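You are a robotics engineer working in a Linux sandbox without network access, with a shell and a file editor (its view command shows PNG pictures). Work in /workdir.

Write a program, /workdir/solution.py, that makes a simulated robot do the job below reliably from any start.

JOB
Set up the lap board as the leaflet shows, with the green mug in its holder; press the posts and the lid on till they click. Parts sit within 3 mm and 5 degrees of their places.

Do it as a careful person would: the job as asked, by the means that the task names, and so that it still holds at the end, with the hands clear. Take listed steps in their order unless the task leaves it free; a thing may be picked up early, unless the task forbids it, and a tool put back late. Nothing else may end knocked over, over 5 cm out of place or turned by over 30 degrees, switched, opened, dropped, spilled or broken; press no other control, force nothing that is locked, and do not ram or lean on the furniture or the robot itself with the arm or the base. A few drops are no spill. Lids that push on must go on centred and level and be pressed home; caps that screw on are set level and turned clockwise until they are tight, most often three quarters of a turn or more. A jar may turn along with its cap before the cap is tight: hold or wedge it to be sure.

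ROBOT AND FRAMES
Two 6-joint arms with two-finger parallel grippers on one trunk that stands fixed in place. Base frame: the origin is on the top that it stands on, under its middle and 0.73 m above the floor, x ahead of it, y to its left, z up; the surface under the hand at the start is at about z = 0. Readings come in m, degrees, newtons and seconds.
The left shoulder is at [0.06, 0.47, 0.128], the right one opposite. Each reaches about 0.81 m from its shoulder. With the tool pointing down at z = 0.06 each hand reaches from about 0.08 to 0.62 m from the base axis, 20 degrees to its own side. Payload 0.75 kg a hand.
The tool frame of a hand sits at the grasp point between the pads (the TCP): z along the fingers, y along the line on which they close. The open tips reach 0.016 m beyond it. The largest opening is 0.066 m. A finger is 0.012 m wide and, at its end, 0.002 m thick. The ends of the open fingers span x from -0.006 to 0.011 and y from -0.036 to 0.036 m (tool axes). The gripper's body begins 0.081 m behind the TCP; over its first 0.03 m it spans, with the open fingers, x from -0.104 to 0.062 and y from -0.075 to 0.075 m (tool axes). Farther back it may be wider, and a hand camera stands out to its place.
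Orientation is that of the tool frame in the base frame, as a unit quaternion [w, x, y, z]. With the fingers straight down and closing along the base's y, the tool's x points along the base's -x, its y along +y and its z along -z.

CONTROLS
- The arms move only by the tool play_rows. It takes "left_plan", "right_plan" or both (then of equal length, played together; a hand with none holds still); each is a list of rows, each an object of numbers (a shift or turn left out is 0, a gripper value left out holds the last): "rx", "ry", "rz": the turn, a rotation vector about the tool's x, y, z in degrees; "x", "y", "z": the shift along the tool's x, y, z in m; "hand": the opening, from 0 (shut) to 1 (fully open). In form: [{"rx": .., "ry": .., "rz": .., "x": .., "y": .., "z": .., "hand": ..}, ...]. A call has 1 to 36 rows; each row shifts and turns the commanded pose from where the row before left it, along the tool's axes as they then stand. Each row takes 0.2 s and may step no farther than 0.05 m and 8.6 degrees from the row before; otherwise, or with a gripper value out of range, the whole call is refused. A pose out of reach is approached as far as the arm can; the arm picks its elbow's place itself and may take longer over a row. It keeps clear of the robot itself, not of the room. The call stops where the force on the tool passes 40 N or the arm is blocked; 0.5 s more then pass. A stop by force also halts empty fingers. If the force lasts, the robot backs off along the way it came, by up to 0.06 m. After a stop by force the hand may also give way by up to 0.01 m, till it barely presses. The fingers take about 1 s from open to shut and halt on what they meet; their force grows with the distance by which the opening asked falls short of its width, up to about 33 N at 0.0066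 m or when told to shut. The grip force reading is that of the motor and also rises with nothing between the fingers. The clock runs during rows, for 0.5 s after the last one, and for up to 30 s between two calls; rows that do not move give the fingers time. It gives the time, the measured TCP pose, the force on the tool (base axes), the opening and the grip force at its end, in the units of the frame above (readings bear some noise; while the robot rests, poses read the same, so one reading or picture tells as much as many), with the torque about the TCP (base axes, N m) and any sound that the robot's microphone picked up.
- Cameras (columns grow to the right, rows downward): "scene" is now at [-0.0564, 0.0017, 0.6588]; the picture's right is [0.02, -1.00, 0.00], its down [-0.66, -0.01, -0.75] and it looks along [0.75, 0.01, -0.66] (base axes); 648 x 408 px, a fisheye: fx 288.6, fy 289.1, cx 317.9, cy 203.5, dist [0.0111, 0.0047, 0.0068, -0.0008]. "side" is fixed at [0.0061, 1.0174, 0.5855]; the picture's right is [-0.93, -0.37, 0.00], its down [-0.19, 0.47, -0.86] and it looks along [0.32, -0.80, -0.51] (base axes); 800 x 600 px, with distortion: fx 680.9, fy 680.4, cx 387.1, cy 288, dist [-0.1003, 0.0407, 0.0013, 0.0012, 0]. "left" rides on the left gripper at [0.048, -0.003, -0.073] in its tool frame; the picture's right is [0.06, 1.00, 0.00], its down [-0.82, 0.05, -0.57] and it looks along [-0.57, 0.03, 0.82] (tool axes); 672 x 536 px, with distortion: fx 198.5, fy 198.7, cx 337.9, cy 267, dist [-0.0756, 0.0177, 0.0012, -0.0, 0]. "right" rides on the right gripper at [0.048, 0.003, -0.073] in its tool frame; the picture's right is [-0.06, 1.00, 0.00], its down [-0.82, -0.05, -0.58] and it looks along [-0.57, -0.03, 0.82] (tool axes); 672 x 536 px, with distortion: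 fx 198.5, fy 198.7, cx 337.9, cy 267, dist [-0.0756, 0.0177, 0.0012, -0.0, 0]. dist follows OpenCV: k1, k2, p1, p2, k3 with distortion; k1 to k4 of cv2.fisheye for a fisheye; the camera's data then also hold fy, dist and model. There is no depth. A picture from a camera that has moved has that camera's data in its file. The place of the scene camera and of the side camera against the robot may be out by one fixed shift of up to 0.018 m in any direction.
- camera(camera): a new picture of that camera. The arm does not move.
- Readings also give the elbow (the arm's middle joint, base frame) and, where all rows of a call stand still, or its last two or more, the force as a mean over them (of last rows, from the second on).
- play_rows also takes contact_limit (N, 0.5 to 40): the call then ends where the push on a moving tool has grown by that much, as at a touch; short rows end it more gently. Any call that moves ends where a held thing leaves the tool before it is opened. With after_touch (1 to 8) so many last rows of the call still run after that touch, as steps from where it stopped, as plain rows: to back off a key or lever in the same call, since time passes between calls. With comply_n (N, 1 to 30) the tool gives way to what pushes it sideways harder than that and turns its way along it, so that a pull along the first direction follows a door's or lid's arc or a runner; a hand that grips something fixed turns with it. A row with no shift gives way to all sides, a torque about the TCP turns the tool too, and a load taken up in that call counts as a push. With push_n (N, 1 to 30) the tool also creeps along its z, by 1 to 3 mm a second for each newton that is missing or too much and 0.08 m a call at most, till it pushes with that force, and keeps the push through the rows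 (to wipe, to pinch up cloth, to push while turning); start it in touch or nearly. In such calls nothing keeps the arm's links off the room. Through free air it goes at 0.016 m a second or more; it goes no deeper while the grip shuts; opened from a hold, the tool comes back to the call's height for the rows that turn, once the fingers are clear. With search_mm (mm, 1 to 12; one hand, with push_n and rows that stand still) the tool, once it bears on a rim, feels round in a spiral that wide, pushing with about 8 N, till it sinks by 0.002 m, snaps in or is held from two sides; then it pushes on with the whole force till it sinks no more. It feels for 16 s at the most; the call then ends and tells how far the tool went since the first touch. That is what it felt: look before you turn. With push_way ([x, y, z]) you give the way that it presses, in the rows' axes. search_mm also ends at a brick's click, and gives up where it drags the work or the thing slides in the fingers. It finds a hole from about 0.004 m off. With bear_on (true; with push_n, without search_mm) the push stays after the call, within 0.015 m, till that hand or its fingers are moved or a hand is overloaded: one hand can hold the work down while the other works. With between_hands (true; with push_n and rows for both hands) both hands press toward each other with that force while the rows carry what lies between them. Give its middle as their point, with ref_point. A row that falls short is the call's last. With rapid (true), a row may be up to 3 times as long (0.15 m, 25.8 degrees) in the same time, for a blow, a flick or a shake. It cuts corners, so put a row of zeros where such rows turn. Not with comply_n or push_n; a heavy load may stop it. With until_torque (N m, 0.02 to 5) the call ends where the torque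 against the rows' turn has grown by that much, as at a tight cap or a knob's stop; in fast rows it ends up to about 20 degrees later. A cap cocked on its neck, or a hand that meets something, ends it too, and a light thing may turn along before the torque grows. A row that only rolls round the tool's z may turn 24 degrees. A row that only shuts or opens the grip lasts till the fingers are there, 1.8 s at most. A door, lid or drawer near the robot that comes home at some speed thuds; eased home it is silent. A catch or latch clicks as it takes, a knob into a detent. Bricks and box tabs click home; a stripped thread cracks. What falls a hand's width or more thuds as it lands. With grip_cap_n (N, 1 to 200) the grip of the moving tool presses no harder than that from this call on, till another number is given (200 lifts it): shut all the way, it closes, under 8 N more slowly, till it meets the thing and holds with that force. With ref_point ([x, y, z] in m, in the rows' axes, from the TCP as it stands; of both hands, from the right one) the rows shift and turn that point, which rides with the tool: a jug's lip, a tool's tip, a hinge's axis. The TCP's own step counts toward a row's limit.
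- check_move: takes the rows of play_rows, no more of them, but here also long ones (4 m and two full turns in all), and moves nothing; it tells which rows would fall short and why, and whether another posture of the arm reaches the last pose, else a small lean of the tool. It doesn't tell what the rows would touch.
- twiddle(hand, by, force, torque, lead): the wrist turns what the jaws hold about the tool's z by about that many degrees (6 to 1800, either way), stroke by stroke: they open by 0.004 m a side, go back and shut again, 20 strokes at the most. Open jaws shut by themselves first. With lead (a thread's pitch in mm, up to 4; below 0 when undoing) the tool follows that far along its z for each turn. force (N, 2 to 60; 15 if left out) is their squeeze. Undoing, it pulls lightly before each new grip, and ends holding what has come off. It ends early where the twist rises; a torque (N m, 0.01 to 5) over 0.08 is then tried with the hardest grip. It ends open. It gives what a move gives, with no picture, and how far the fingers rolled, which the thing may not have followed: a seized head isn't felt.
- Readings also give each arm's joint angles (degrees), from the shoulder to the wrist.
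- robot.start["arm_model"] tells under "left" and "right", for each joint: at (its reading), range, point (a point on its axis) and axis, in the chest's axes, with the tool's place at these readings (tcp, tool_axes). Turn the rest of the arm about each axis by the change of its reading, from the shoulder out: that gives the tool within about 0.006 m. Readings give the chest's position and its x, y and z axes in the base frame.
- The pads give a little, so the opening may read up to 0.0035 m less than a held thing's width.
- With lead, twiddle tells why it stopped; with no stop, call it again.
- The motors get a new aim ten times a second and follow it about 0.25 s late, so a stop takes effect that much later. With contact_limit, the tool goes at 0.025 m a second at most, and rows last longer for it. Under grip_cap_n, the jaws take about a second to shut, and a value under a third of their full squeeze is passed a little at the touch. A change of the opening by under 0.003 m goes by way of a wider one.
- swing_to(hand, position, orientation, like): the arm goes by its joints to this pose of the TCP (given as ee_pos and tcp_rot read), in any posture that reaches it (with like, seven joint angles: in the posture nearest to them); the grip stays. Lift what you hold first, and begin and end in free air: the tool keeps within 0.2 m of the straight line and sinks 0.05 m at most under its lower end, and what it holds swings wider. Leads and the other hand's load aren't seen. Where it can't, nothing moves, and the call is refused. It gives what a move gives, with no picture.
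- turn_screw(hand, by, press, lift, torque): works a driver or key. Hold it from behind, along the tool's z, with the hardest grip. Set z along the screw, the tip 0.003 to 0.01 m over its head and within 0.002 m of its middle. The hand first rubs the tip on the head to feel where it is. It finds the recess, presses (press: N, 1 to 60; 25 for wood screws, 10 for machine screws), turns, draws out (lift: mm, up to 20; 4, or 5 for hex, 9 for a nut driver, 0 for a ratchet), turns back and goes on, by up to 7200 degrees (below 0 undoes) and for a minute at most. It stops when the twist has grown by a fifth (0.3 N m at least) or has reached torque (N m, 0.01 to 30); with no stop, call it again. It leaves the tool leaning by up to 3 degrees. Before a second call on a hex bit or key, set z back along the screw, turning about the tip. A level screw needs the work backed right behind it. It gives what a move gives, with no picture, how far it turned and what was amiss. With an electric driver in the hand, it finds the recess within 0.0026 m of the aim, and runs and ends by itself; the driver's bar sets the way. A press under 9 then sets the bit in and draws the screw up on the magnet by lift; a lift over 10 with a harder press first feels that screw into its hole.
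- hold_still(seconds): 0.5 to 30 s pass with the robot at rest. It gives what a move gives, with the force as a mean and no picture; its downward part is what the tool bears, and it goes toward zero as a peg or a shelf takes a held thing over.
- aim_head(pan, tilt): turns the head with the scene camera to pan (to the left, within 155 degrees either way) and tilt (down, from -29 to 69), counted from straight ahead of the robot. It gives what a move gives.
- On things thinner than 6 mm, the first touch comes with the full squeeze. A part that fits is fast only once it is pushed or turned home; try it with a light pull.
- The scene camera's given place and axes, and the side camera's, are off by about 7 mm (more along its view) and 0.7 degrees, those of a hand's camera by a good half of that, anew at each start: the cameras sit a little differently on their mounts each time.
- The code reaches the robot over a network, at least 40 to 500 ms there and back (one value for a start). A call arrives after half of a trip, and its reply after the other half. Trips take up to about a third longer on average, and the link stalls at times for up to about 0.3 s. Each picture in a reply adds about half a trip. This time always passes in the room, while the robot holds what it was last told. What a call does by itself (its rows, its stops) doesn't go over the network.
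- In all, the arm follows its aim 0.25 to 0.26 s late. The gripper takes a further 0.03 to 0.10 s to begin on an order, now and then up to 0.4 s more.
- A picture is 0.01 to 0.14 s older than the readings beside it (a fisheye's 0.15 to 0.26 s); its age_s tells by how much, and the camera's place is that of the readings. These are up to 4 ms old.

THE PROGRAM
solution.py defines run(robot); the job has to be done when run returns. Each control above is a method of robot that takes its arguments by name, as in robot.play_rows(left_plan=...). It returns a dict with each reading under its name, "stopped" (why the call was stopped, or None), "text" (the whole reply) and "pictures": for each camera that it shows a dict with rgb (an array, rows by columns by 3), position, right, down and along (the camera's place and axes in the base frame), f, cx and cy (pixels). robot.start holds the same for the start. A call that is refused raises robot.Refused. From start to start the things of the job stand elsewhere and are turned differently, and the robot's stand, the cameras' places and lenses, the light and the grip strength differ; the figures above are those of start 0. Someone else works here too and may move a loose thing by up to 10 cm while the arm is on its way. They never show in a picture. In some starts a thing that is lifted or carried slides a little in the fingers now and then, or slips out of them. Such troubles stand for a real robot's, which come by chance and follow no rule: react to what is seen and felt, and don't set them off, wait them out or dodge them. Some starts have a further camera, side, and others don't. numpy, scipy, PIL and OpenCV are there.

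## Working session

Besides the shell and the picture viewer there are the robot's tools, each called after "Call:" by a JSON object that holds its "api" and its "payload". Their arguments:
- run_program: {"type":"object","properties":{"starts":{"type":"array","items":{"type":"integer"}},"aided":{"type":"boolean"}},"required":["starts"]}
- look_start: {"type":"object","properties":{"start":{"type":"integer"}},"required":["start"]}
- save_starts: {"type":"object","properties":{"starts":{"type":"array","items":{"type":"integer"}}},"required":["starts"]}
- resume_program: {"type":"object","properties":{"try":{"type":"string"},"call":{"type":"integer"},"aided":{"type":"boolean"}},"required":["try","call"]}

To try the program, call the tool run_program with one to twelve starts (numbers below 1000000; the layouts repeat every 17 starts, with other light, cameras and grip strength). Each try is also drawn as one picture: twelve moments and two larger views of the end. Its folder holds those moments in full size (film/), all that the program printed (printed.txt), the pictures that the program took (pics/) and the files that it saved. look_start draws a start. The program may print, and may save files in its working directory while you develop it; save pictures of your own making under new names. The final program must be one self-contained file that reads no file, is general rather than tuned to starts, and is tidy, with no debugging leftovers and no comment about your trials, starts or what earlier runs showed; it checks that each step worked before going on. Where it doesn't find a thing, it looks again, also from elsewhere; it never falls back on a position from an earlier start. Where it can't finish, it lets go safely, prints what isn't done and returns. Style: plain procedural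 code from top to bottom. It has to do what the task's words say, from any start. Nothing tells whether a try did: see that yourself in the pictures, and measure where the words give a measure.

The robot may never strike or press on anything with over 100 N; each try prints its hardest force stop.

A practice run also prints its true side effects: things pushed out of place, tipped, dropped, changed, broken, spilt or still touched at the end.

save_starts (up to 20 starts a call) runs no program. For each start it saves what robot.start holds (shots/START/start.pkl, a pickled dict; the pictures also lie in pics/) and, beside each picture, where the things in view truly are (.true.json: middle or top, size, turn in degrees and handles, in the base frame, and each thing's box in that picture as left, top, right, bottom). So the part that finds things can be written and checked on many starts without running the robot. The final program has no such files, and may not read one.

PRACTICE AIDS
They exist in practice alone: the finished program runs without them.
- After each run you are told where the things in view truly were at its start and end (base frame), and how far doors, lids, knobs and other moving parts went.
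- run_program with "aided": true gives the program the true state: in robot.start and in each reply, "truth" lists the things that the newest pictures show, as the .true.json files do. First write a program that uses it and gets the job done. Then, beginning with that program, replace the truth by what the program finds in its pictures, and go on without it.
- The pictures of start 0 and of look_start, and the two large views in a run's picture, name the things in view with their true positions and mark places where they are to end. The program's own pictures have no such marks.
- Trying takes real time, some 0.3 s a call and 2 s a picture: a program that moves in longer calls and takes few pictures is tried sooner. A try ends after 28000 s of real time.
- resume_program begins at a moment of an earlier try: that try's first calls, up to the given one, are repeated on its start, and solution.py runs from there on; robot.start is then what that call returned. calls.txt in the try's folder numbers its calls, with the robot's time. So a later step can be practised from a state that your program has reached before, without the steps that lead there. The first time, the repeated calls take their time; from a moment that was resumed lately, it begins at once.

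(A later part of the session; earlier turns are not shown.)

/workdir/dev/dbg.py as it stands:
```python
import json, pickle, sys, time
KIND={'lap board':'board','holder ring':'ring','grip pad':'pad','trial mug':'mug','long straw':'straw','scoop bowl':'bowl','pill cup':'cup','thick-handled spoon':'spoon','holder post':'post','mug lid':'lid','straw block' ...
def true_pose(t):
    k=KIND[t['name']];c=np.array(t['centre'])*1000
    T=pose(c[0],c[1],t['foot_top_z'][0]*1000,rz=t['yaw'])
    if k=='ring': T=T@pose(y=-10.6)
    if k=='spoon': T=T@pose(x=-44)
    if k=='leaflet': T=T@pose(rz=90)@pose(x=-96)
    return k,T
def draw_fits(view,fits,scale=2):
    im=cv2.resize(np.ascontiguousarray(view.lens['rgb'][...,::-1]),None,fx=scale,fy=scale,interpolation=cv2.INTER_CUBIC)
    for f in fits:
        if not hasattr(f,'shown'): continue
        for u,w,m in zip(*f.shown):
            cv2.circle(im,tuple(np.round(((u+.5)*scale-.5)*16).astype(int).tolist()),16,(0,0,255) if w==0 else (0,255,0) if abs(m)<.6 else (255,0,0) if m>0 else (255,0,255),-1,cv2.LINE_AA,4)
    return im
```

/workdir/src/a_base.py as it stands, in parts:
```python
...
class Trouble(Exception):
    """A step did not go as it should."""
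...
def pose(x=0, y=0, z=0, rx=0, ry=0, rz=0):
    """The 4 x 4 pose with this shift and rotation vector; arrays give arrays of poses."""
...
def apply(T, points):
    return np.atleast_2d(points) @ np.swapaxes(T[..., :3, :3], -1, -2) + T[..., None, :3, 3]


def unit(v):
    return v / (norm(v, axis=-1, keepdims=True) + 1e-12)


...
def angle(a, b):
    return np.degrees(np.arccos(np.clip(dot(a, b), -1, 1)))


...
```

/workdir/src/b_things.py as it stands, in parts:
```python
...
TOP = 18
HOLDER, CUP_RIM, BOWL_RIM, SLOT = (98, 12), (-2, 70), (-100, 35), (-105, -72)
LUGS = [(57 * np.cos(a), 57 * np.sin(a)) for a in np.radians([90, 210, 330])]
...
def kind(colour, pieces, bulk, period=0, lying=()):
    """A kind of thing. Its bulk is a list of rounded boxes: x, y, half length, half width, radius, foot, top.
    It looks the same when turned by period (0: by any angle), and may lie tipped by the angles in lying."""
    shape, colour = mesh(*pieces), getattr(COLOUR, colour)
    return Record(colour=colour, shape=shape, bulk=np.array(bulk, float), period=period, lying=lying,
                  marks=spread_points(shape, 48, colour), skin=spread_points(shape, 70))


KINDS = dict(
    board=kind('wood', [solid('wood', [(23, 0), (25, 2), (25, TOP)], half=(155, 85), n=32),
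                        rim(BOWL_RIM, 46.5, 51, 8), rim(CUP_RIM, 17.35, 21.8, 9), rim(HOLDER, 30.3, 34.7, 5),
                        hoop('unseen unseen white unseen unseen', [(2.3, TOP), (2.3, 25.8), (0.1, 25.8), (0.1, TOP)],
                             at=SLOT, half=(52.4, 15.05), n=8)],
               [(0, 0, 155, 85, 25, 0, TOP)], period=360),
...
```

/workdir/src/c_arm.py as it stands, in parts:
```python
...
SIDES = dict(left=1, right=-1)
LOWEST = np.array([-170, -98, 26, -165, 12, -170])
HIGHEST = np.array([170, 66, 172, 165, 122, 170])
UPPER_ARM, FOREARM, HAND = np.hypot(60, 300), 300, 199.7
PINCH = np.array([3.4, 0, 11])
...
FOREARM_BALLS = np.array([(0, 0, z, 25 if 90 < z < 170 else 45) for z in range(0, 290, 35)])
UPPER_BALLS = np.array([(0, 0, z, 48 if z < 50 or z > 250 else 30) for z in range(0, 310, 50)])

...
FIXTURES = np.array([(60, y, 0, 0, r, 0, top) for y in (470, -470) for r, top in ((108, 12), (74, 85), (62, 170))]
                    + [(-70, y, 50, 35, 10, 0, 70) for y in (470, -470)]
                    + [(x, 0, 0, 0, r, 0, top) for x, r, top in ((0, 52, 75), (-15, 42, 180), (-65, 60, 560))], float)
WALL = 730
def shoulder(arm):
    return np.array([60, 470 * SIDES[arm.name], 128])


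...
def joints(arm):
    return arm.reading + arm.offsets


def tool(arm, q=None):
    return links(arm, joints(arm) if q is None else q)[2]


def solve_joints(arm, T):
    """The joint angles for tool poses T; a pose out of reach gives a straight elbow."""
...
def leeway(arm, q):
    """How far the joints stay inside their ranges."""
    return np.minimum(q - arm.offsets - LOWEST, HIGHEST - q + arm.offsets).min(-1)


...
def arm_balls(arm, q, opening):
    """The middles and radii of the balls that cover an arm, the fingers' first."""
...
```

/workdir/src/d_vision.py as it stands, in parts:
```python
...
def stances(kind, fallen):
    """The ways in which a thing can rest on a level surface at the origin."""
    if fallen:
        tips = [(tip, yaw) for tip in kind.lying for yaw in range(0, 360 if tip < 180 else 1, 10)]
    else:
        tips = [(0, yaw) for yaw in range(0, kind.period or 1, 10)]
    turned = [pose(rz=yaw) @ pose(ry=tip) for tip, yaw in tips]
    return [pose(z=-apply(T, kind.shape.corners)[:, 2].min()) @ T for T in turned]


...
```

View /workdir/tmp/a.png

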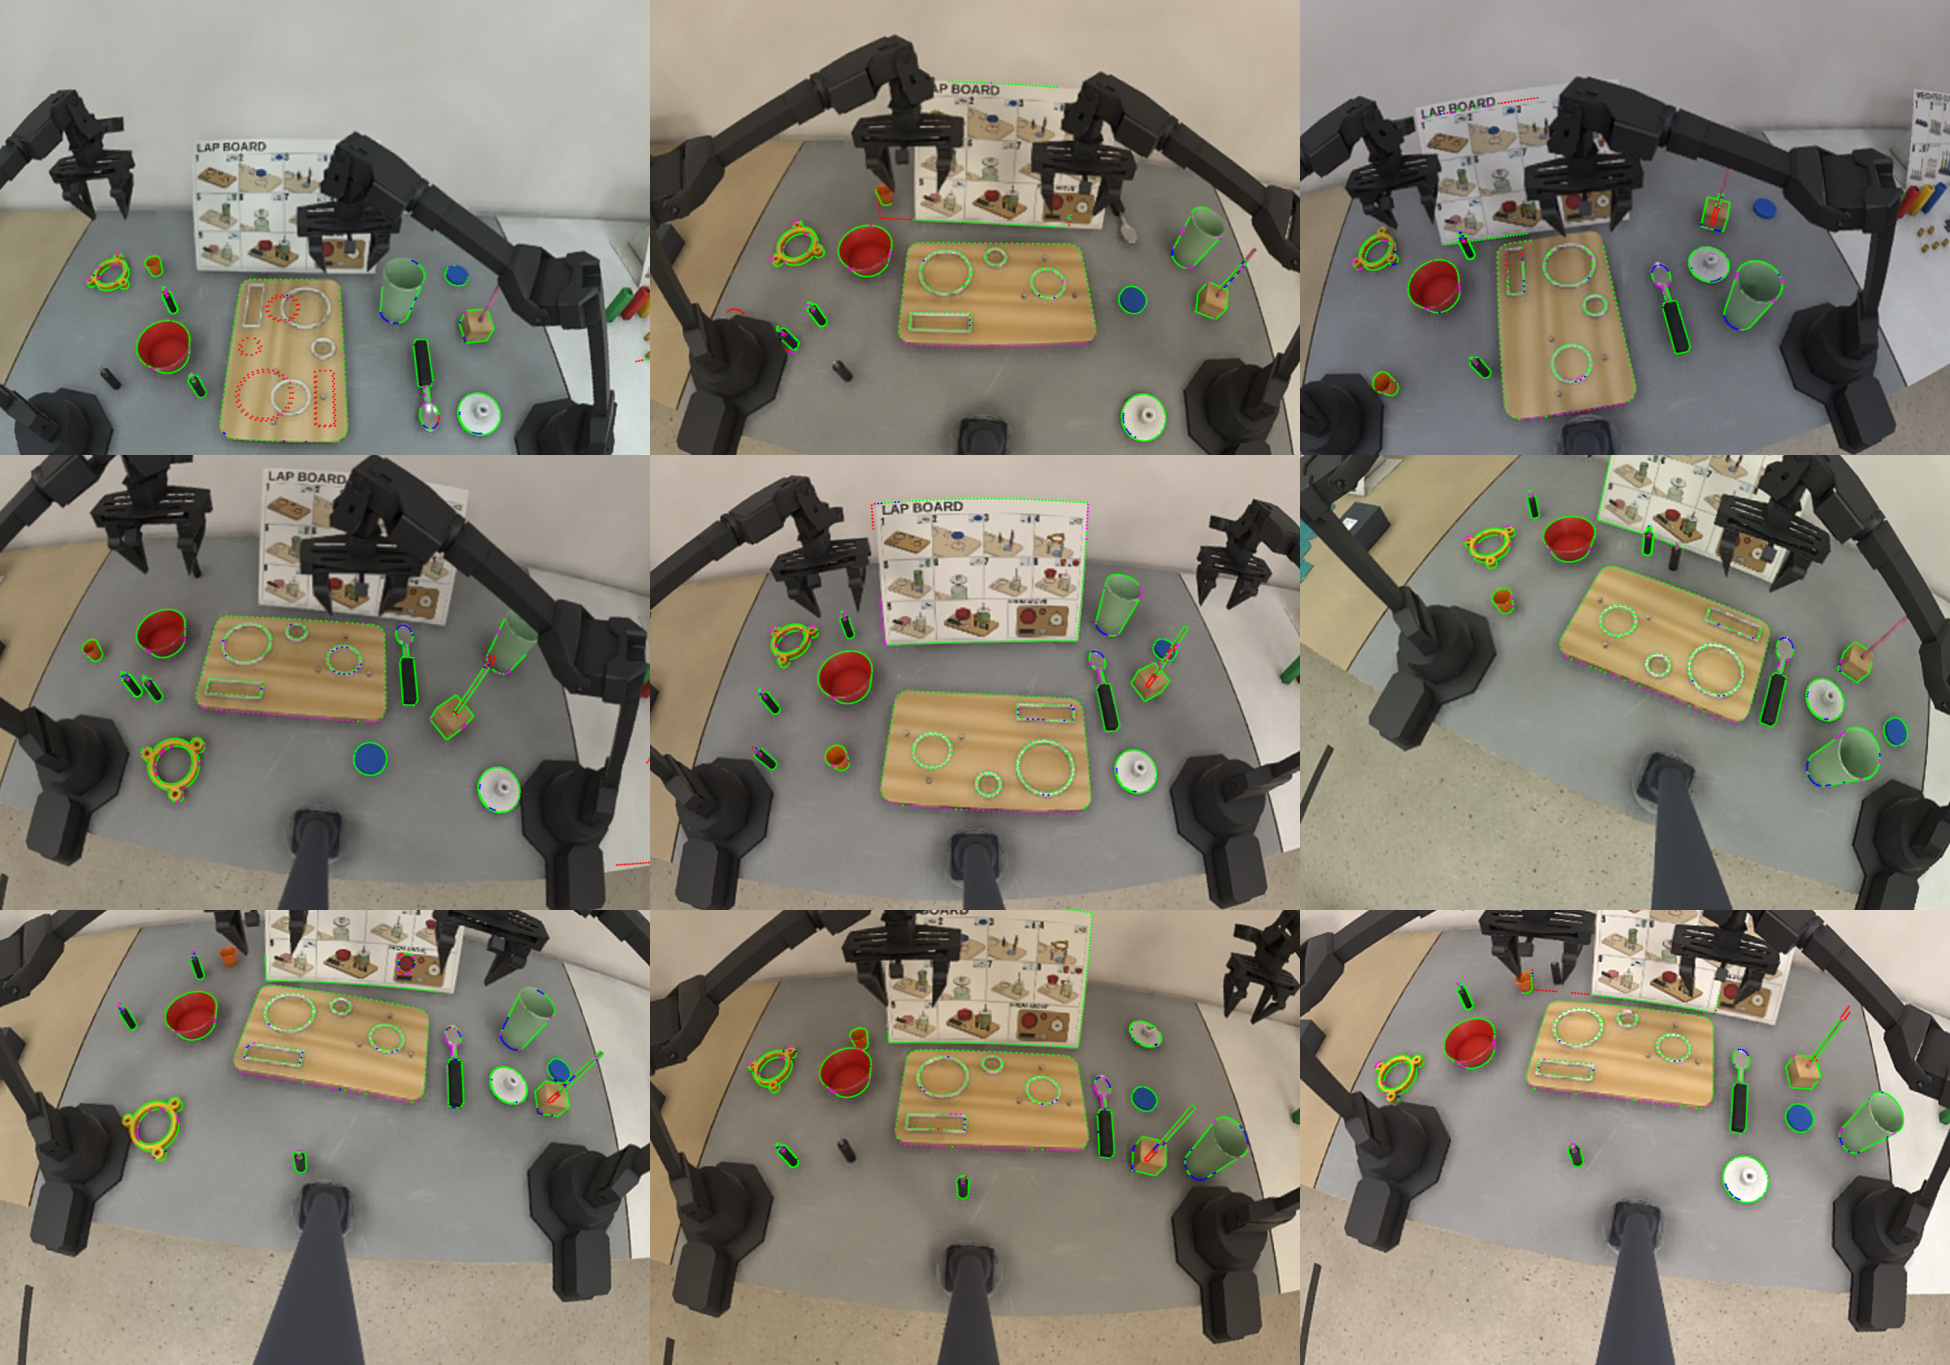

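```bash
cd /workdir; sed -i "s/solid('wood', \[(23, 0), (25, 2), (25, TOP)\]/solid('wood', [(25, 3), (25, TOP)]/" src/b_things.py
sed -i "s/return \[pose(z=-apply(T, kind.shape.corners)\[:, 2\].min()) @ T for T in turned\]/return [pose(z=-apply(T, kind.shape.corners)[:, 2].min() * fallen) @ T for T in turned]/" src/d_vision.py
cat > src/e_plan.py <<'EOF'
# ---------------------------------------------------------------- planning

def grips(height, tilts, radius=0, lean=0, bearings=(0,), along=0):
    """Tool poses in a part's frame that pinch it across its middle or, with a radius, across its wall."""
    return np.array([pose(rz=bearing) @ pose(along, radius, height, rx=-lean) @ pose(rz=flip) @ pose(ry=180 - tilt)
                     @ pose(*-PINCH) for bearing in bearings for flip in (0, 180)[:2 if radius or along else 1]
                     for tilt in range(-tilts, tilts + 1, 5)])


# How each part is handled: its grips and their width, the opening to come with, what it is set on and how
# high, how far it goes in, and how hard it is pushed home (N).
PARTS = dict(
    pad=Record(grips=grips(10, 30), width=58, opening=66, base='board', seat=TOP, depth=5, push=4),
    post=Record(grips=grips(38, 60), width=20, opening=44, base='board', seat=TOP, depth=10, push=28),
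    ring=Record(grips=grips(8, 35, 42.6, bearings=(35, 60, 85)), width=9, opening=30, base='board', seat=75,
                depth=22, push=5),
    mug=Record(grips=grips(112, 45, 39, 4), width=3, opening=24, base='board', seat=29, depth=64, push=5),
    lid=Record(grips=grips(20, 40), width=24, opening=46, base='mug', seat=118, depth=8, push=28),
    straw=Record(grips=grips(172, 80), width=8, opening=34, base='lid', seat=-114, depth=145, push=1),
    cup=Record(grips=grips(26, 55), width=39, opening=60, base='board', seat=TOP, depth=9, push=3),
    bowl=Record(grips=grips(33, 35, 51.5, 15), width=3, opening=24, base='board', seat=TOP, depth=8, push=4),
    spoon=Record(grips=grips(15, 30, along=15), width=26, opening=46, base='board', seat=TOP, depth=8, push=4))

PARKED = np.array([0, -30, 90, 0, 108, 0.])


def box_gaps(points, boxes):
    """How far points lie outside the nearest of some rounded boxes."""
    gaps = np.inf
    for x, y, a, b, radius, foot, top in boxes:
        aside = np.hypot(np.maximum(abs(points[..., 0] - x) - a, 0), np.maximum(abs(points[..., 1] - y) - b, 0)) - radius
        over = np.maximum(points[..., 2] - top, foot - points[..., 2])
        gaps = np.minimum(gaps, np.hypot(np.maximum(aside, 0), np.maximum(over, 0))
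                          + np.minimum(np.maximum(aside, over), 0))
    return gaps


def room(w, middles, radii, but):
    """The least gap between some balls and everything but one thing. Fingertips need less above a level top."""
    ease = np.where(radii < 4, 5, 1)
    gaps = np.minimum(box_gaps(middles, FIXTURES), WALL - middles[..., 0]) - radii
    gaps = np.minimum(gaps, (middles[..., 2] - radii) * ease)
    for thing in w.things:
        if thing is not but:
            gap = box_gaps(apply(inv(thing.T), middles), thing.kind.bulk) - radii
            gaps = np.minimum(gaps, gap * ease if thing.name == 'board' else gap)
    return gaps.min(-1)


def clearance(w, arm, q, opening, but=None, load=None):
    """The least gap around the arm at joint angles q, with the points of its load in the tool's frame."""
    middles, radii = arm_balls(arm, q, opening)
    middles, radii = middles[..., :-3, :], radii[:-3]
    if load is not None:
        middles = np.concatenate([middles, apply(tool(arm, q), load)], -2)
        radii = np.r_[radii, np.full(len(load), 4)]
    return room(w, middles, radii, but)


def effort(w, arm, poses, rise, opening, but):
    """How awkward it is to come down by rise on each of some tool poses; infinite where it can't be done."""
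    q = np.stack([solve_joints(arm, pose(z=z) @ poses) for z in np.linspace(0, rise, 3)], -2)
    spare = leeway(arm, q).min(-1)
    able = (spare > 0) & (np.ptp(q, axis=-2).max(-1) < 70) & (abs(q[..., 0, 0]) < 125)
    able &= norm(apply(poses, [0, 0, -HAND])[..., 0, :2] - shoulder(arm)[:2], axis=-1) > 105
    cost = np.full(able.shape, np.inf)
    if able.any():
        gap = clearance(w, arm, q[able], opening, but).min(-1)
        cost[able] = np.where(gap > 2, (18 / np.maximum(gap, 2)) ** 2 + 6 / (spare[able] + 1.5)
                              + (q[able][:, 0, 3] / 70) ** 2 + (q[able][:, 0, 5] / 200) ** 2
                              + (angle(poses[able][:, :3, 2], [0, 0, -1]) / 25) ** 2, np.inf)
    return cost


def symmetries(thing):
    return pose(rz=np.arange(0, 360, thing.kind.period or 10))


def pick_rise(thing):
    return 70 if thing.name in ('post', 'straw') else 50


def plan_move(w, arm, thing, start, goal):
    """The cost of moving a part with this arm, and the tool's pose on the part for it."""
    part = PARTS[thing.name]
    held = symmetries(thing)[:, None] @ part.grips
    placing = effort(w, arm, goal @ held, part.depth + 20, part.width + 12, thing).min(0)
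    held, placing = held[:, placing < np.inf], placing[placing < np.inf]
    if not len(placing):
        return np.inf, None
    cost = effort(w, arm, start @ held, pick_rise(thing), part.opening, thing) + placing
    cost += (abs(start @ held)[..., 2, 1] - abs(held[..., 2, 1]) > 0.15) * 50 + (held[..., 2, 0] > 0.05)
    return cost.min(), held[np.unravel_index(cost.argmin(), cost.shape)]


def raised(arm, q, rise):
    """Joint angles with the tool that much higher, drawn in and tipped as far as the arm needs."""
    T = pose(z=rise) @ tool(arm, q)
    wrist = apply(T, [0, 0, -HAND])[0] - shoulder(arm)
    most = np.sqrt(max(595 ** 2 - wrist[2] ** 2, 200 ** 2))
    T[:2, 3] -= unit(wrist[:2]) * (norm(wrist[:2]) - np.clip(norm(wrist[:2]), 140, most))
    return np.clip(solve_joints(arm, T), LOWEST + arm.offsets, HIGHEST + arm.offsets)


def between(arm, a, b, step):
    """Joint angles from a (left out) to b, with the tool moving by about step or less from one to the next."""
    way = tool(arm, np.linspace(a, b, 9))
    length = max(norm(np.diff(apply(way, [[0, 0, 0], [330, 0, 0], [0, 330, 0]]), axis=0), axis=-1).max() * 8,
                 abs(b - a).max() * 5)
    return np.linspace(a, b, int(length / step) + 2)[1:]


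def plan_path(w, arm, goal):
    """The corners of a clear way to the joint angles goal."""
    start = joints(arm)
    load = apply(arm.hold, arm.held.kind.skin) if arm.held else None
    ends = []
    for q in (start, goal):
        ends += [q] + [raised(arm, q, rise) for rise in (35, 70, 120, 190)] + [np.r_[q[0], PARKED[1:5], q[5]]]
    ends = np.array(ends)
    allowed = min(8, clearance(w, arm, ends[[0, 6]], arm.opening, arm.held, load).min() - 2)
    costs = np.zeros((12, 12))
    for i, j in zip(*np.triu_indices(12, 1)):
        if i < 6 <= j or i in (0, 6):
            way = between(arm, ends[i], ends[j], 25)
            gaps = clearance(w, arm, way, arm.opening, arm.held, load)
            costs[i, j] = 6 + len(way) + (np.maximum(35 - gaps, 0) ** 2).sum() / 30 if gaps.min() > allowed else np.inf
    total = costs[0, :6, None] + costs[:6, 6:] + costs[6, 6:]
    if total.min() == np.inf:
        raise Trouble('there is no clear way for the %s arm' % arm.name)
    i, j = np.unravel_index(total.argmin(), total.shape)
    return [ends[k] for k in dict.fromkeys([i, 6 + j, 6]) if k]


EOF
sed -i 's/for z in range(0, 310, 50)\])/for z in range(300, -1, -50)])/' src/c_arm.py
cat > tmp/t14.py <<'EOF'
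import sys,pickle; sys.path.insert(0,'dev')
for f in 'a_base b_things c_arm d_vision e_plan'.split(): exec(open(f'src/{f}.py').read())
exec(open('dev/dbg.py').read())
for st in range(17):
    TR={}
    for cam in ('scene','left','right'):
        for t in json.load(open(f'shots/{st}/pics/000_{cam}.true.json'))['things']:
            if t['name'] in KIND: TR[tuple(t['centre'])]=true_pose(t)
    w=Record(things=[Record(name=k,kind=KINDS[k],T=T) for k,T in TR.values()]);arms=[Record(name=h,offsets=np.zeros(6)) for h in SIDES]
    B=[t for t in w.things if t.name=='board'][0].T;out=[];t0=time.time()
    for name,at,z in [('pad',HOLDER,18)]+[('post',np.add(HOLDER,l),18) for l in sorted(LUGS,key=lambda l:-norm(apply(B,[*np.add(HOLDER,l),0])-shoulder(arms[0])))]+[('ring',HOLDER,75),('mug',HOLDER,29),('lid',HOLDER,147),('straw',HOLDER,33),('cup',CUP_RIM,18),('bowl',BOWL_RIM,18),('spoon',SLOT,18)]:
        goal=B@pose(*at,z)
        R=[(*plan_move(w,a,t,t.T,goal),a,t) for t in w.things if t.name==name and not hasattr(t,'done') for a in arms]
        if not R: out.append(name+'?');continue
        c,g,a,t=min(R,key=lambda r:r[0]);t.T=goal;t.done=1
        out.append('%s:%s'%(name,'XXXXX' if c==np.inf else '%s%+d(%.0f)'%(a.name[0],-np.sign(g[2,0])*angle(g[:3,2],[0,0,-1]).round(),c)))
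    print(st,apply(B,[*HOLDER,0])[0,:2].round(),' '.join(out),'%.0fs'%(time.time()-t0))
EOF
python tmp/t14.py
```

```text
0 [199.  40.] pad:r+0(2) post:l+0(1) post:l+0(1) post:l+0(1) ring:l+0(2) mug:r+6(1) lid:r+5(7) straw:r+35(5) cup:l+0(2) bowl:l+15(2) spoon:XXXXX 5s
1 [ 309. -103.] pad:r+0(2) post:l+25(4) post:l+20(4) post:l-10(3) ring:l+15(5) mug:r+4(1) lid:r+0(6) straw:r+15(2) cup:l+15(3) bowl:l+15(2) spoon:XXXXX 4s
2 [144.   9.] pad:r+0(2) post:l+0(1) post:l+10(1) post:l-30(6) ring:l+0(2) mug:r+4(1) lid:r+0(6) straw:r+25(3) cup:l-10(3) bowl:l+15(2) spoon:r+30(85) 4s
3 [338. -20.] pad:r+0(2) post:l+10(1) post:l+10(2) post:l+0(1) ring:l+0(2) mug:r+4(1) lid:r+5(7) straw:r+35(5) cup:l+0(2) bowl:l+15(2) spoon:r-25(79) 4s
4 [191.  71.] pad:r+0(2) post:l+0(1) post:l+0(1) post:l+0(2) ring:l+0(2) mug:r+6(1) lid:r+10(7) straw:r+40(7) cup:l+0(2) bowl:l+16(3) spoon:r+0(18) 4s
5 [246. 181.] pad:r+30(7) post:l+0(1) post:l+0(1) post:l+5(1) ring:l+0(2) mug:r+40(7) lid:r+40(15) straw:r+65(17) cup:l+0(2) bowl:l+15(2) spoon:XXXXX 3s
6 [343. -93.] pad:r+5(2) post:r-10(3) post:l+25(4) post:l+5(1) ring:l+15(6) mug:r+4(1) lid:r+0(6) straw:r+20(3) cup:l+15(2) bowl:l+15(2) spoon:r+10(25) 3s
7 [ 351. -128.] pad:r+0(2) post:r+0(1) post:l+35(6) post:l+15(2) ring:l+25(9) mug:r+4(1) lid:r+0(6) straw:r+20(3) cup:l+15(2) bowl:l+15(2) spoon:r+0(21) 3s
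8 [364. -24.] pad:r+0(2) post:r+10(1) post:l+15(2) post:l+5(1) ring:l+5(3) mug:r+4(1) lid:r+5(7) straw:r+35(6) cup:l+0(2) bowl:l+15(2) spoon:r+25(89) 3s
9 [375. -16.] pad:r+0(2) post:r+15(2) post:l+15(2) post:l+0(1) ring:l+5(3) mug:r+6(1) lid:r+10(7) straw:r+40(7) cup:l+0(2) bowl:l+15(2) spoon:r+30(82) 3s
10 [164.   9.] pad:r-10(4) post:l+0(1) post:l+0(1) post:l+0(1) ring:l+0(2) mug:r+4(1) lid:r+0(6) straw:r+25(4) cup:l+0(3) bowl:l+15(2) spoon:r+15(30) 4s
11 [338. -37.] pad:r-10(4) post:l+15(2) post:l+15(2) post:l+0(1) ring:l+5(3) mug:r+6(1) lid:r+0(6) straw:r+30(4) cup:l+0(2) bowl:l+15(2) spoon:r-20(42) 4s
12 [366.  95.] pad:r-20(6) post:l+0(1) post:l+0(1) post:l+0(1) ring:l+0(2) mug:r+30(5) lid:l+20(9) straw:r+55(13) cup:l+0(2) bowl:l+15(2) spoon:r+0(18) 3s
13 [ 368. -136.] pad:r+0(2) post:r+0(1) post:l+40(7) post:l+15(2) ring:l+30(11) mug:r+4(1) lid:r+0(6) straw:r+20(3) cup:l+15(2) bowl:l+15(2) spoon:r+0(18) 3s
14 [ 357. -122.] pad:r+0(2) post:l+35(6) post:l+35(6) post:l+15(2) ring:l+25(9) mug:r+4(1) lid:r+0(6) straw:r+20(3) cup:l+15(2) bowl:l+15(2) spoon:r+5(20) 3s
15 [ 362. -113.] pad:r+0(2) post:r+0(1) post:l+35(6) post:l-20(5) ring:l+25(9) mug:r+4(1) lid:r+0(6) straw:r+20(3) cup:l+15(2) bowl:l+15(2) spoon:r+5(19) 3s
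16 [ 311. -126.] pad:r+0(2) post:r+5(1) post:l+30(5) post:l+10(1) ring:l+20(8) mug:r+4(1) lid:r+0(6) straw:r+15(2) cup:l+15(2) bowl:l+15(2) spoon:XXXXX 3s
```

```bash
cd /workdir && ls -la . src dev tmp runs && wc -l src/* && cat src/a_base.py src/b_things.py
```

```text
.:
total 44
drwxr-xr-x  9 agent agent 4096 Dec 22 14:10 .
drwxr-xr-x 22 root  root  4096 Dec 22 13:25 ..
drwxr-xr-x  2 agent agent 4096 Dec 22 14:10 dev
drwxr-xr-x  2 agent agent 4096 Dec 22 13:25 pics
drwxr-xr-x 11 agent agent 4096 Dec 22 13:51 runs
drwxr-xr-x 19 agent agent 4096 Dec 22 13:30 shots
-rw-r--r--  1 agent agent 7500 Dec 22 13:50 solution.py
drwxr-xr-x  2 agent agent 4096 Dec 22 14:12 src
drwxr-xr-x  3 agent agent 4096 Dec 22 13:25 start0
drwxr-xr-x  2 agent agent 4096 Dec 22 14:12 tmp

dev:
total 72
drwxr-xr-x 2 agent agent 4096 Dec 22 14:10 .
drwxr-xr-x 9 agent agent 4096 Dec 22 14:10 ..
-rw-r--r-- 1 agent agent 2610 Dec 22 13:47 bundle.py
-rw-r--r-- 1 agent agent 4149 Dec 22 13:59 bundle2.py
-rw-r--r-- 1 agent agent 1002 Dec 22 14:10 dbg.py
-rw-r--r-- 1 agent agent  886 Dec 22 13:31 e1.py
-rw-r--r-- 1 agent agent 2673 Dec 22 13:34 e2.py
-rw-r--r-- 1 agent agent 1871 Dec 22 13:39 e3.py
-rw-r--r-- 1 agent agent 3554 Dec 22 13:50 e4.py
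-rw-r--r-- 1 agent agent 2784 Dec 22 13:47 geo.py
-rw-r--r-- 1 agent agent 3987 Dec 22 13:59 geo2.py
-rw-r--r-- 1 agent agent  780 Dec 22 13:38 mont.py
-rw-r--r-- 1 agent agent 1199 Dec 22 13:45 plot.py
-rw-r--r-- 1 agent agent 8727 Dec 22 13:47 vlib.py
-rw-r--r-- 1 agent agent 3946 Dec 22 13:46 xlib.py

runs:
total 44
drwxr-xr-x 11 agent agent 4096 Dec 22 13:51 .
drwxr-xr-x  9 agent agent 4096 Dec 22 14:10 ..
drwxr-xr-x  3 agent agent 4096 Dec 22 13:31 002_start4
drwxr-xr-x  4 agent agent 4096 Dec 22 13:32 003_start4
drwxr-xr-x  4 agent agent 4096 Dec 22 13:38 004_start4
drwxr-xr-x  4 agent agent 4096 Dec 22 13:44 005_start0
drwxr-xr-x  4 agent agent 4096 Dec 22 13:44 005_start12
drwxr-xr-x  4 agent agent 4096 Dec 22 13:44 005_start4
drwxr-xr-x  4 agent agent 4096 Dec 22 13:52 006_start0
drwxr-xr-x  4 agent agent 4096 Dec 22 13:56 006_start17
drwxr-xr-x  4 agent agent 4096 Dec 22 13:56 006_start34

src:
total 48
drwxr-xr-x 2 agent agent  4096 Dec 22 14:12 .
drwxr-xr-x 9 agent agent  4096 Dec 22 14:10 ..
-rw-r--r-- 1 agent agent  5888 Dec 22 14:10 a_base.py
-rw-r--r-- 1 agent agent  3672 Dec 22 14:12 b_things.py
-rw-r--r-- 1 agent agent  3876 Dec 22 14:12 c_arm.py
-rw-r--r-- 1 agent agent 12464 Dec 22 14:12 d_vision.py
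-rw-r--r-- 1 agent agent  7026 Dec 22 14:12 e_plan.py

tmp:
total 749216
drwxr-xr-x 2 agent agent      4096 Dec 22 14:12 .
drwxr-xr-x 9 agent agent      4096 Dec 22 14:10 ..
-rw-r--r-- 1 agent agent   3514161 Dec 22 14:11 a.png
-rw-r--r-- 1 agent agent   1752452 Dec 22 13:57 b.png
-rw-r--r-- 1 agent agent 346581248 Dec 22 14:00 b2.pkl
-rw-r--r-- 1 agent agent 346580429 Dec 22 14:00 b3.pkl
-rw-r--r-- 1 agent agent   1690578 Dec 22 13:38 c.png
-rw-r--r-- 1 agent agent   3511514 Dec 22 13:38 d.png
-rw-r--r-- 1 agent agent      1527 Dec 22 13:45 fr.py
-rw-r--r-- 1 agent agent       479 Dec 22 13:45 fr2.py
-rw-r--r-- 1 agent agent       658 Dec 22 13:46 fr3.py
-rw-r--r-- 1 agent agent   1313699 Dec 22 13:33 l007.png
-rw-r--r-- 1 agent agent   1389655 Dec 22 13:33 l009.png
-rw-r--r-- 1 agent agent   1453881 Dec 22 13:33 l016.png
-rw-r--r-- 1 agent agent   1389496 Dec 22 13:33 l029.png
-rw-r--r-- 1 agent agent    152986 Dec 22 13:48 poses.pkl
-rw-r--r-- 1 agent agent   2203069 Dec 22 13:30 sc0.png
-rw-r--r-- 1 agent agent   2353982 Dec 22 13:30 sc1.png
-rw-r--r-- 1 agent agent   1866624 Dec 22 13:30 sc2.png
-rw-r--r-- 1 agent agent      1538 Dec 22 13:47 t1.py
-rw-r--r-- 1 agent agent       994 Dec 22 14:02 t10.py
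-rw-r--r-- 1 agent agent      1681 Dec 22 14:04 t11.py
-rw-r--r-- 1 agent agent      1436 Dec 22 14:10 t12.py
-rw-r--r-- 1 agent agent      1634 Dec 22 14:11 t13.py
-rw-r--r-- 1 agent agent      1382 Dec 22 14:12 t14.py
-rw-r--r-- 1 agent agent       644 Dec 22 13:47 t2.py
-rw-r--r-- 1 agent agent      1947 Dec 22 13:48 t3.py
-rw-r--r-- 1 agent agent       889 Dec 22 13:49 t4.py
-rw-r--r-- 1 agent agent      1560 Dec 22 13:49 t5.py
-rw-r--r-- 1 agent agent      1062 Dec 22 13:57 t6.py
-rw-r--r-- 1 agent agent      1256 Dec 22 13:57 t7.py
-rw-r--r-- 1 agent agent      1574 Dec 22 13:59 t8.py
-rw-r--r-- 1 agent agent       788 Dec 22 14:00 t9.py
-rw-r--r-- 1 agent agent  51331661 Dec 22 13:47 views.pkl
  135 src/a_base.py
   54 src/b_things.py
   79 src/c_arm.py
  224 src/d_vision.py
  134 src/e_plan.py
  626 total
"""Sets up the lap board: pad, posts, ring, mug, lid, straw, pill cup, bowl and spoon.

The scene camera finds the things. The hand cameras calibrate the arms on the board, and then
measure each part before it is gripped, in the fingers and in its place.
Lengths are in mm and angles in degrees, except in the robot's own calls.
"""
from types import SimpleNamespace as Record

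import cv2
import numpy as np
from numpy.linalg import inv, norm
from scipy.optimize import least_squares
from scipy.spatial.transform import Rotation


class Trouble(Exception):
    """A step did not go as it should."""


# ---------------------------------------------------------------- poses

def pose(x=0, y=0, z=0, rx=0, ry=0, rz=0):
    """The 4 x 4 pose with this shift and rotation vector; arrays give arrays of poses."""
    v = np.stack(np.broadcast_arrays(x, y, z, rx, ry, rz), -1).astype(float)
    T = np.tile(np.eye(4), v.shape[:-1] + (1, 1))
    turns = Rotation.from_rotvec(v[..., 3:].reshape(-1, 3), degrees=True)
    T[..., :3, :3] = turns.as_matrix().reshape(v.shape[:-1] + (3, 3))
    T[..., :3, 3] = v[..., :3]
    return T


def unpose(T):
    """The shift and the rotation vector of a pose."""
    return np.r_[T[:3, 3], Rotation.from_matrix(T[:3, :3]).as_rotvec(degrees=True)]


def apply(T, points):
    return np.atleast_2d(points) @ np.swapaxes(T[..., :3, :3], -1, -2) + T[..., None, :3, 3]


def unit(v):
    return v / (norm(v, axis=-1, keepdims=True) + 1e-12)


def dot(a, b):
    return (a * b).sum(-1)


def angle(a, b):
    return np.degrees(np.arccos(np.clip(dot(a, b), -1, 1)))


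def ramp(value, zero, one):
    return np.clip((value - zero) / (one - zero), 0, 1)


# ---------------------------------------------------------------- shapes

# Colours as hue, its tolerance, and the least and most saturation.
HUES = dict(wood=(36, 9, 0.2, 0.62), yellow=(46, 7, 0.56, 1), orange=(22, 9, 0.52, 1), red=(1, 10, 0.3, 1),
            blue=(220, 15, 0.35, 1), green=(115, 35, 0.11, 0.7), pink=(333, 14, 0.18, 0.7))
RGB = dict(table=(130, 130, 130), unseen=(100, 100, 100), steel=(170, 170, 170), white=(225, 225, 225),
           black=(36, 36, 36), wood=(205, 170, 115), yellow=(205, 170, 35), orange=(200, 90, 20),
           red=(160, 28, 25), blue=(35, 75, 160), green=(120, 165, 120), pink=(190, 100, 135))
COLOUR = Record(**{name: i for i, name in enumerate(RGB)})
PALETTE = np.array(list(RGB.values()), float)


def swept(colours, profile, at=(0, 0), half=(0, 0), n=64):
    """A profile of (radius, height) swept round a point or, with half, round a rectangle."""
    r, z = np.array(profile, float).T
    if half[0]:
        a = np.radians(np.add.outer([0, 90, 180, 270], np.linspace(0, 90, n // 4))).ravel()
    else:
        a = np.arange(n) * 2 * np.pi / n
    corners = np.repeat([[1, 1], [-1, 1], [-1, -1], [1, -1]], n // 4, 0) * half
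    xy = (corners[:, None] * (r > 0)[:, None] + np.c_[np.cos(a), np.sin(a)][:, None] * r[:, None]) + at
    return colours, np.dstack([xy, np.tile(z, (n, 1))])


def solid(colour, profile, **where):
    return swept(colour, [(0, profile[0][1])] + profile + [(0, profile[-1][1])], **where)


def hoop(colours, profile, **where):
    return swept(colours, profile[-1:] + profile + profile[:1], **where)


def mesh(*pieces):
    """Corners, four-sided faces, and edges (two corners and two faces each) of swept pieces."""
    corners, faces, edges, colours, piece = [], [], [], [], []
    for k, (names, grid) in enumerate(pieces):
        n, m = grid.shape[:2]
        v = sum(map(len, corners)) + np.arange(n * m).reshape(n, m)
        f = sum(map(len, faces)) + np.arange(n * (m - 1)).reshape(n, m - 1)
        w = np.roll(v, -1, 0)
        corners.append(grid.reshape(-1, 3))
        faces.append(np.stack([v[:, :-1], w[:, :-1], w[:, 1:], v[:, 1:]], -1).reshape(-1, 4))
        edges.append(np.stack([v[:, :-1], v[:, 1:], f, np.roll(f, 1, 0)], -1).reshape(-1, 4))
        edges.append(np.stack([v[:, 1:-1], w[:, 1:-1], f[:, :-1], f[:, 1:]], -1).reshape(-1, 4))
        colours.append(np.resize([getattr(COLOUR, name) for name in names.split()], f.size))
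        piece.append(np.full(f.size, k))
    return Record(corners=np.vstack(corners), faces=np.vstack(faces), edges=np.vstack(edges),
                  colours=np.concatenate(colours), piece=np.concatenate(piece))


def spread_points(shape, count, colour=None):
    """Points spread evenly over a mesh's faces of one colour; the first is the most central."""
    faces = shape.faces if colour is None else shape.faces[shape.colours == colour]
    quads = shape.corners[faces]
    s, t = np.meshgrid(np.linspace(0, 1, 3), np.linspace(0, 1, 17))
    shares = np.stack([(1 - s) * (1 - t), s * (1 - t), s * t, (1 - s) * t], -1).reshape(-1, 4)
    points = (shares @ quads).reshape(-1, 3)
    chosen = [norm(points - (points.min(0) + points.max(0)) / 2, axis=1).argmin()]
    far = np.full(len(points), np.inf)
    while len(chosen) < count:
        far = np.minimum(far, norm(points - points[chosen[-1]], axis=1))
        chosen.append(far.argmax())
    return points[chosen]


def fingers(opening):
    """The two fingers in the tool's frame: their ends exactly, the rest generously."""
    pieces = []
    for side in (1, -1):
        for colour, cuts in (('black', [(-45, -21.1, 21.4, 4.9, 26), (16, -1.6, 8.4, 0, 1.8)]),
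                             ('unseen', [(-80, -20, 22, 4, 45), (-42, -22, 22, 4.2, 46), (-22, -9, 17, 4, 42),
                                         (-12, -6, 13, 4, 14)])):
            grid = np.array([[(x0, y0, z), (x1, y0, z), (x1, y1, z), (x0, y1, z)] for z, x0, x1, y0, y1 in cuts])
            ends = np.tile(grid.mean(1, keepdims=True), (1, 4, 1))
            grid = np.concatenate([ends[:1], grid, ends[-1:]]).swapaxes(0, 1)
            pieces.append((colour, ((grid + [0, opening / 2, 0]) * [1, side, 1])[::side]))
    return mesh(*pieces)


# ---------------------------------------------------------------- the things

TOP = 18
HOLDER, CUP_RIM, BOWL_RIM, SLOT = (98, 12), (-2, 70), (-100, 35), (-105, -72)
LUGS = [(57 * np.cos(a), 57 * np.sin(a)) for a in np.radians([90, 210, 330])]


def rim(at, inner, outer, height):
    top = TOP + height
    profile = [(outer, TOP), (outer, top - 0.6), (outer - 0.6, top), (inner + 1.75, top), (inner, top - 1.75),
               (inner, TOP)]
    return hoop('unseen unseen white white white unseen unseen', profile, at=at)


def kind(colour, pieces, bulk, period=0, lying=()):
    """A kind of thing. Its bulk is a list of rounded boxes: x, y, half length, half width, radius, foot, top.
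    It looks the same when turned by period (0: by any angle), and may lie tipped by the angles in lying."""
    shape, colour = mesh(*pieces), getattr(COLOUR, colour)
    return Record(colour=colour, shape=shape, bulk=np.array(bulk, float), period=period, lying=lying,
                  marks=spread_points(shape, 48, colour), skin=spread_points(shape, 70))


KINDS = dict(
    board=kind('wood', [solid('wood', [(25, 3), (25, TOP)], half=(155, 85), n=32),
                        rim(BOWL_RIM, 46.5, 51, 8), rim(CUP_RIM, 17.35, 21.8, 9), rim(HOLDER, 30.3, 34.7, 5),
                        hoop('unseen unseen white unseen unseen', [(2.3, TOP), (2.3, 25.8), (0.1, 25.8), (0.1, TOP)],
                             at=SLOT, half=(52.4, 15.05), n=8)],
               [(0, 0, 155, 85, 25, 0, TOP)], period=360),
    leaflet=kind('white', [('white', apply(pose(ry=27), solid('white', [(0.5, 0), (0.5, 297)],
                                                               half=(1, 210), n=8)[1]))],
                 [(110 + z / 4, 0, 100 - z / 4, 205, 10, 0, z + 12) for z in range(0, 270, 20)], period=360),
    block=kind('wood', [solid('wood', [(2, 0), (2, 45)], half=(24, 24), n=12)], [(0, 0, 24, 24, 2, 0, 45)], period=90),
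    bowl=kind('red', [solid('red', [(43, 0), (56, 45)])],
              [(0, 0, 0, 0, 50, 0, 23), (0, 0, 0, 0, 56, 23, 46)], lying=[180]),
    mug=kind('green', [solid('green', [(31.5, 0), (41, 125)])],
             [(0, 0, 0, 0, 36, 0, 60), (0, 0, 0, 0, 41, 60, 125)], lying=[85.6, 180]),
    ring=kind('yellow', [hoop('yellow', [(47.3, 0), (47.3, 16), (40, 16), (38, 14), (38, 2), (40, 0)])]
              + [solid('yellow', [(11.4, 0), (11.4, 16)], at=at, n=32) for at in LUGS],
              [(0, 0, 0, 0, 48, 0, 16)] + [(*at, 0, 0, 12, 0, 16) for at in LUGS], period=120),
    pad=kind('blue', [solid('blue', [(28.7, 0), (28.7, 11)])], [(0, 0, 0, 0, 29, 0, 11)]),
    cup=kind('orange', [solid('orange', [(15, 0), (19.8, 37.5)])], [(0, 0, 0, 0, 20, 0, 38)], lying=[82.6, 180]),
    straw=kind('pink', [solid('pink', [(3.85, 0), (3.85, 190)], n=24)], [(0, 0, 0, 0, 5, 0, 190)], lying=[90]),
    lid=kind('white', [solid('white', [(37, 0), (38, 7), (42.3, 7), (42.3, 10), (12, 10), (12, 31)])],
             [(0, 0, 0, 0, 43, 0, 10), (0, 0, 0, 0, 12, 0, 31)], lying=[180, 145]),
    spoon=kind('black', [solid('black', [(0.1, 0), (2.8, 1.2), (4, 4), (4, 20), (2.8, 22.8), (0.1, 24)],
                               half=(45.5, 8.8), n=16),
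                         solid('steel', [(0.5, 11), (0.5, 13)], at=(70, 0), half=(20, 4), n=8),
                         ('steel', solid('steel', [(10, 6), (18, 13)], n=24)[1] * [1.5, 1, 1] + [112, 0, 0])],
               [(0, 0, 46, 9, 4, 0, 25), (95, 0, 27, 0, 18, 0, 16)], period=360),
    post=kind('black', [solid('black', [(9.8, 0), (9.8, 56)], n=32),
                        solid('steel', [(4, 56), (4, 72), (2, 79)], n=12)],
              [(0, 0, 0, 0, 10, 0, 57), (0, 0, 0, 0, 5, 0, 79)], lying=[90]))
```

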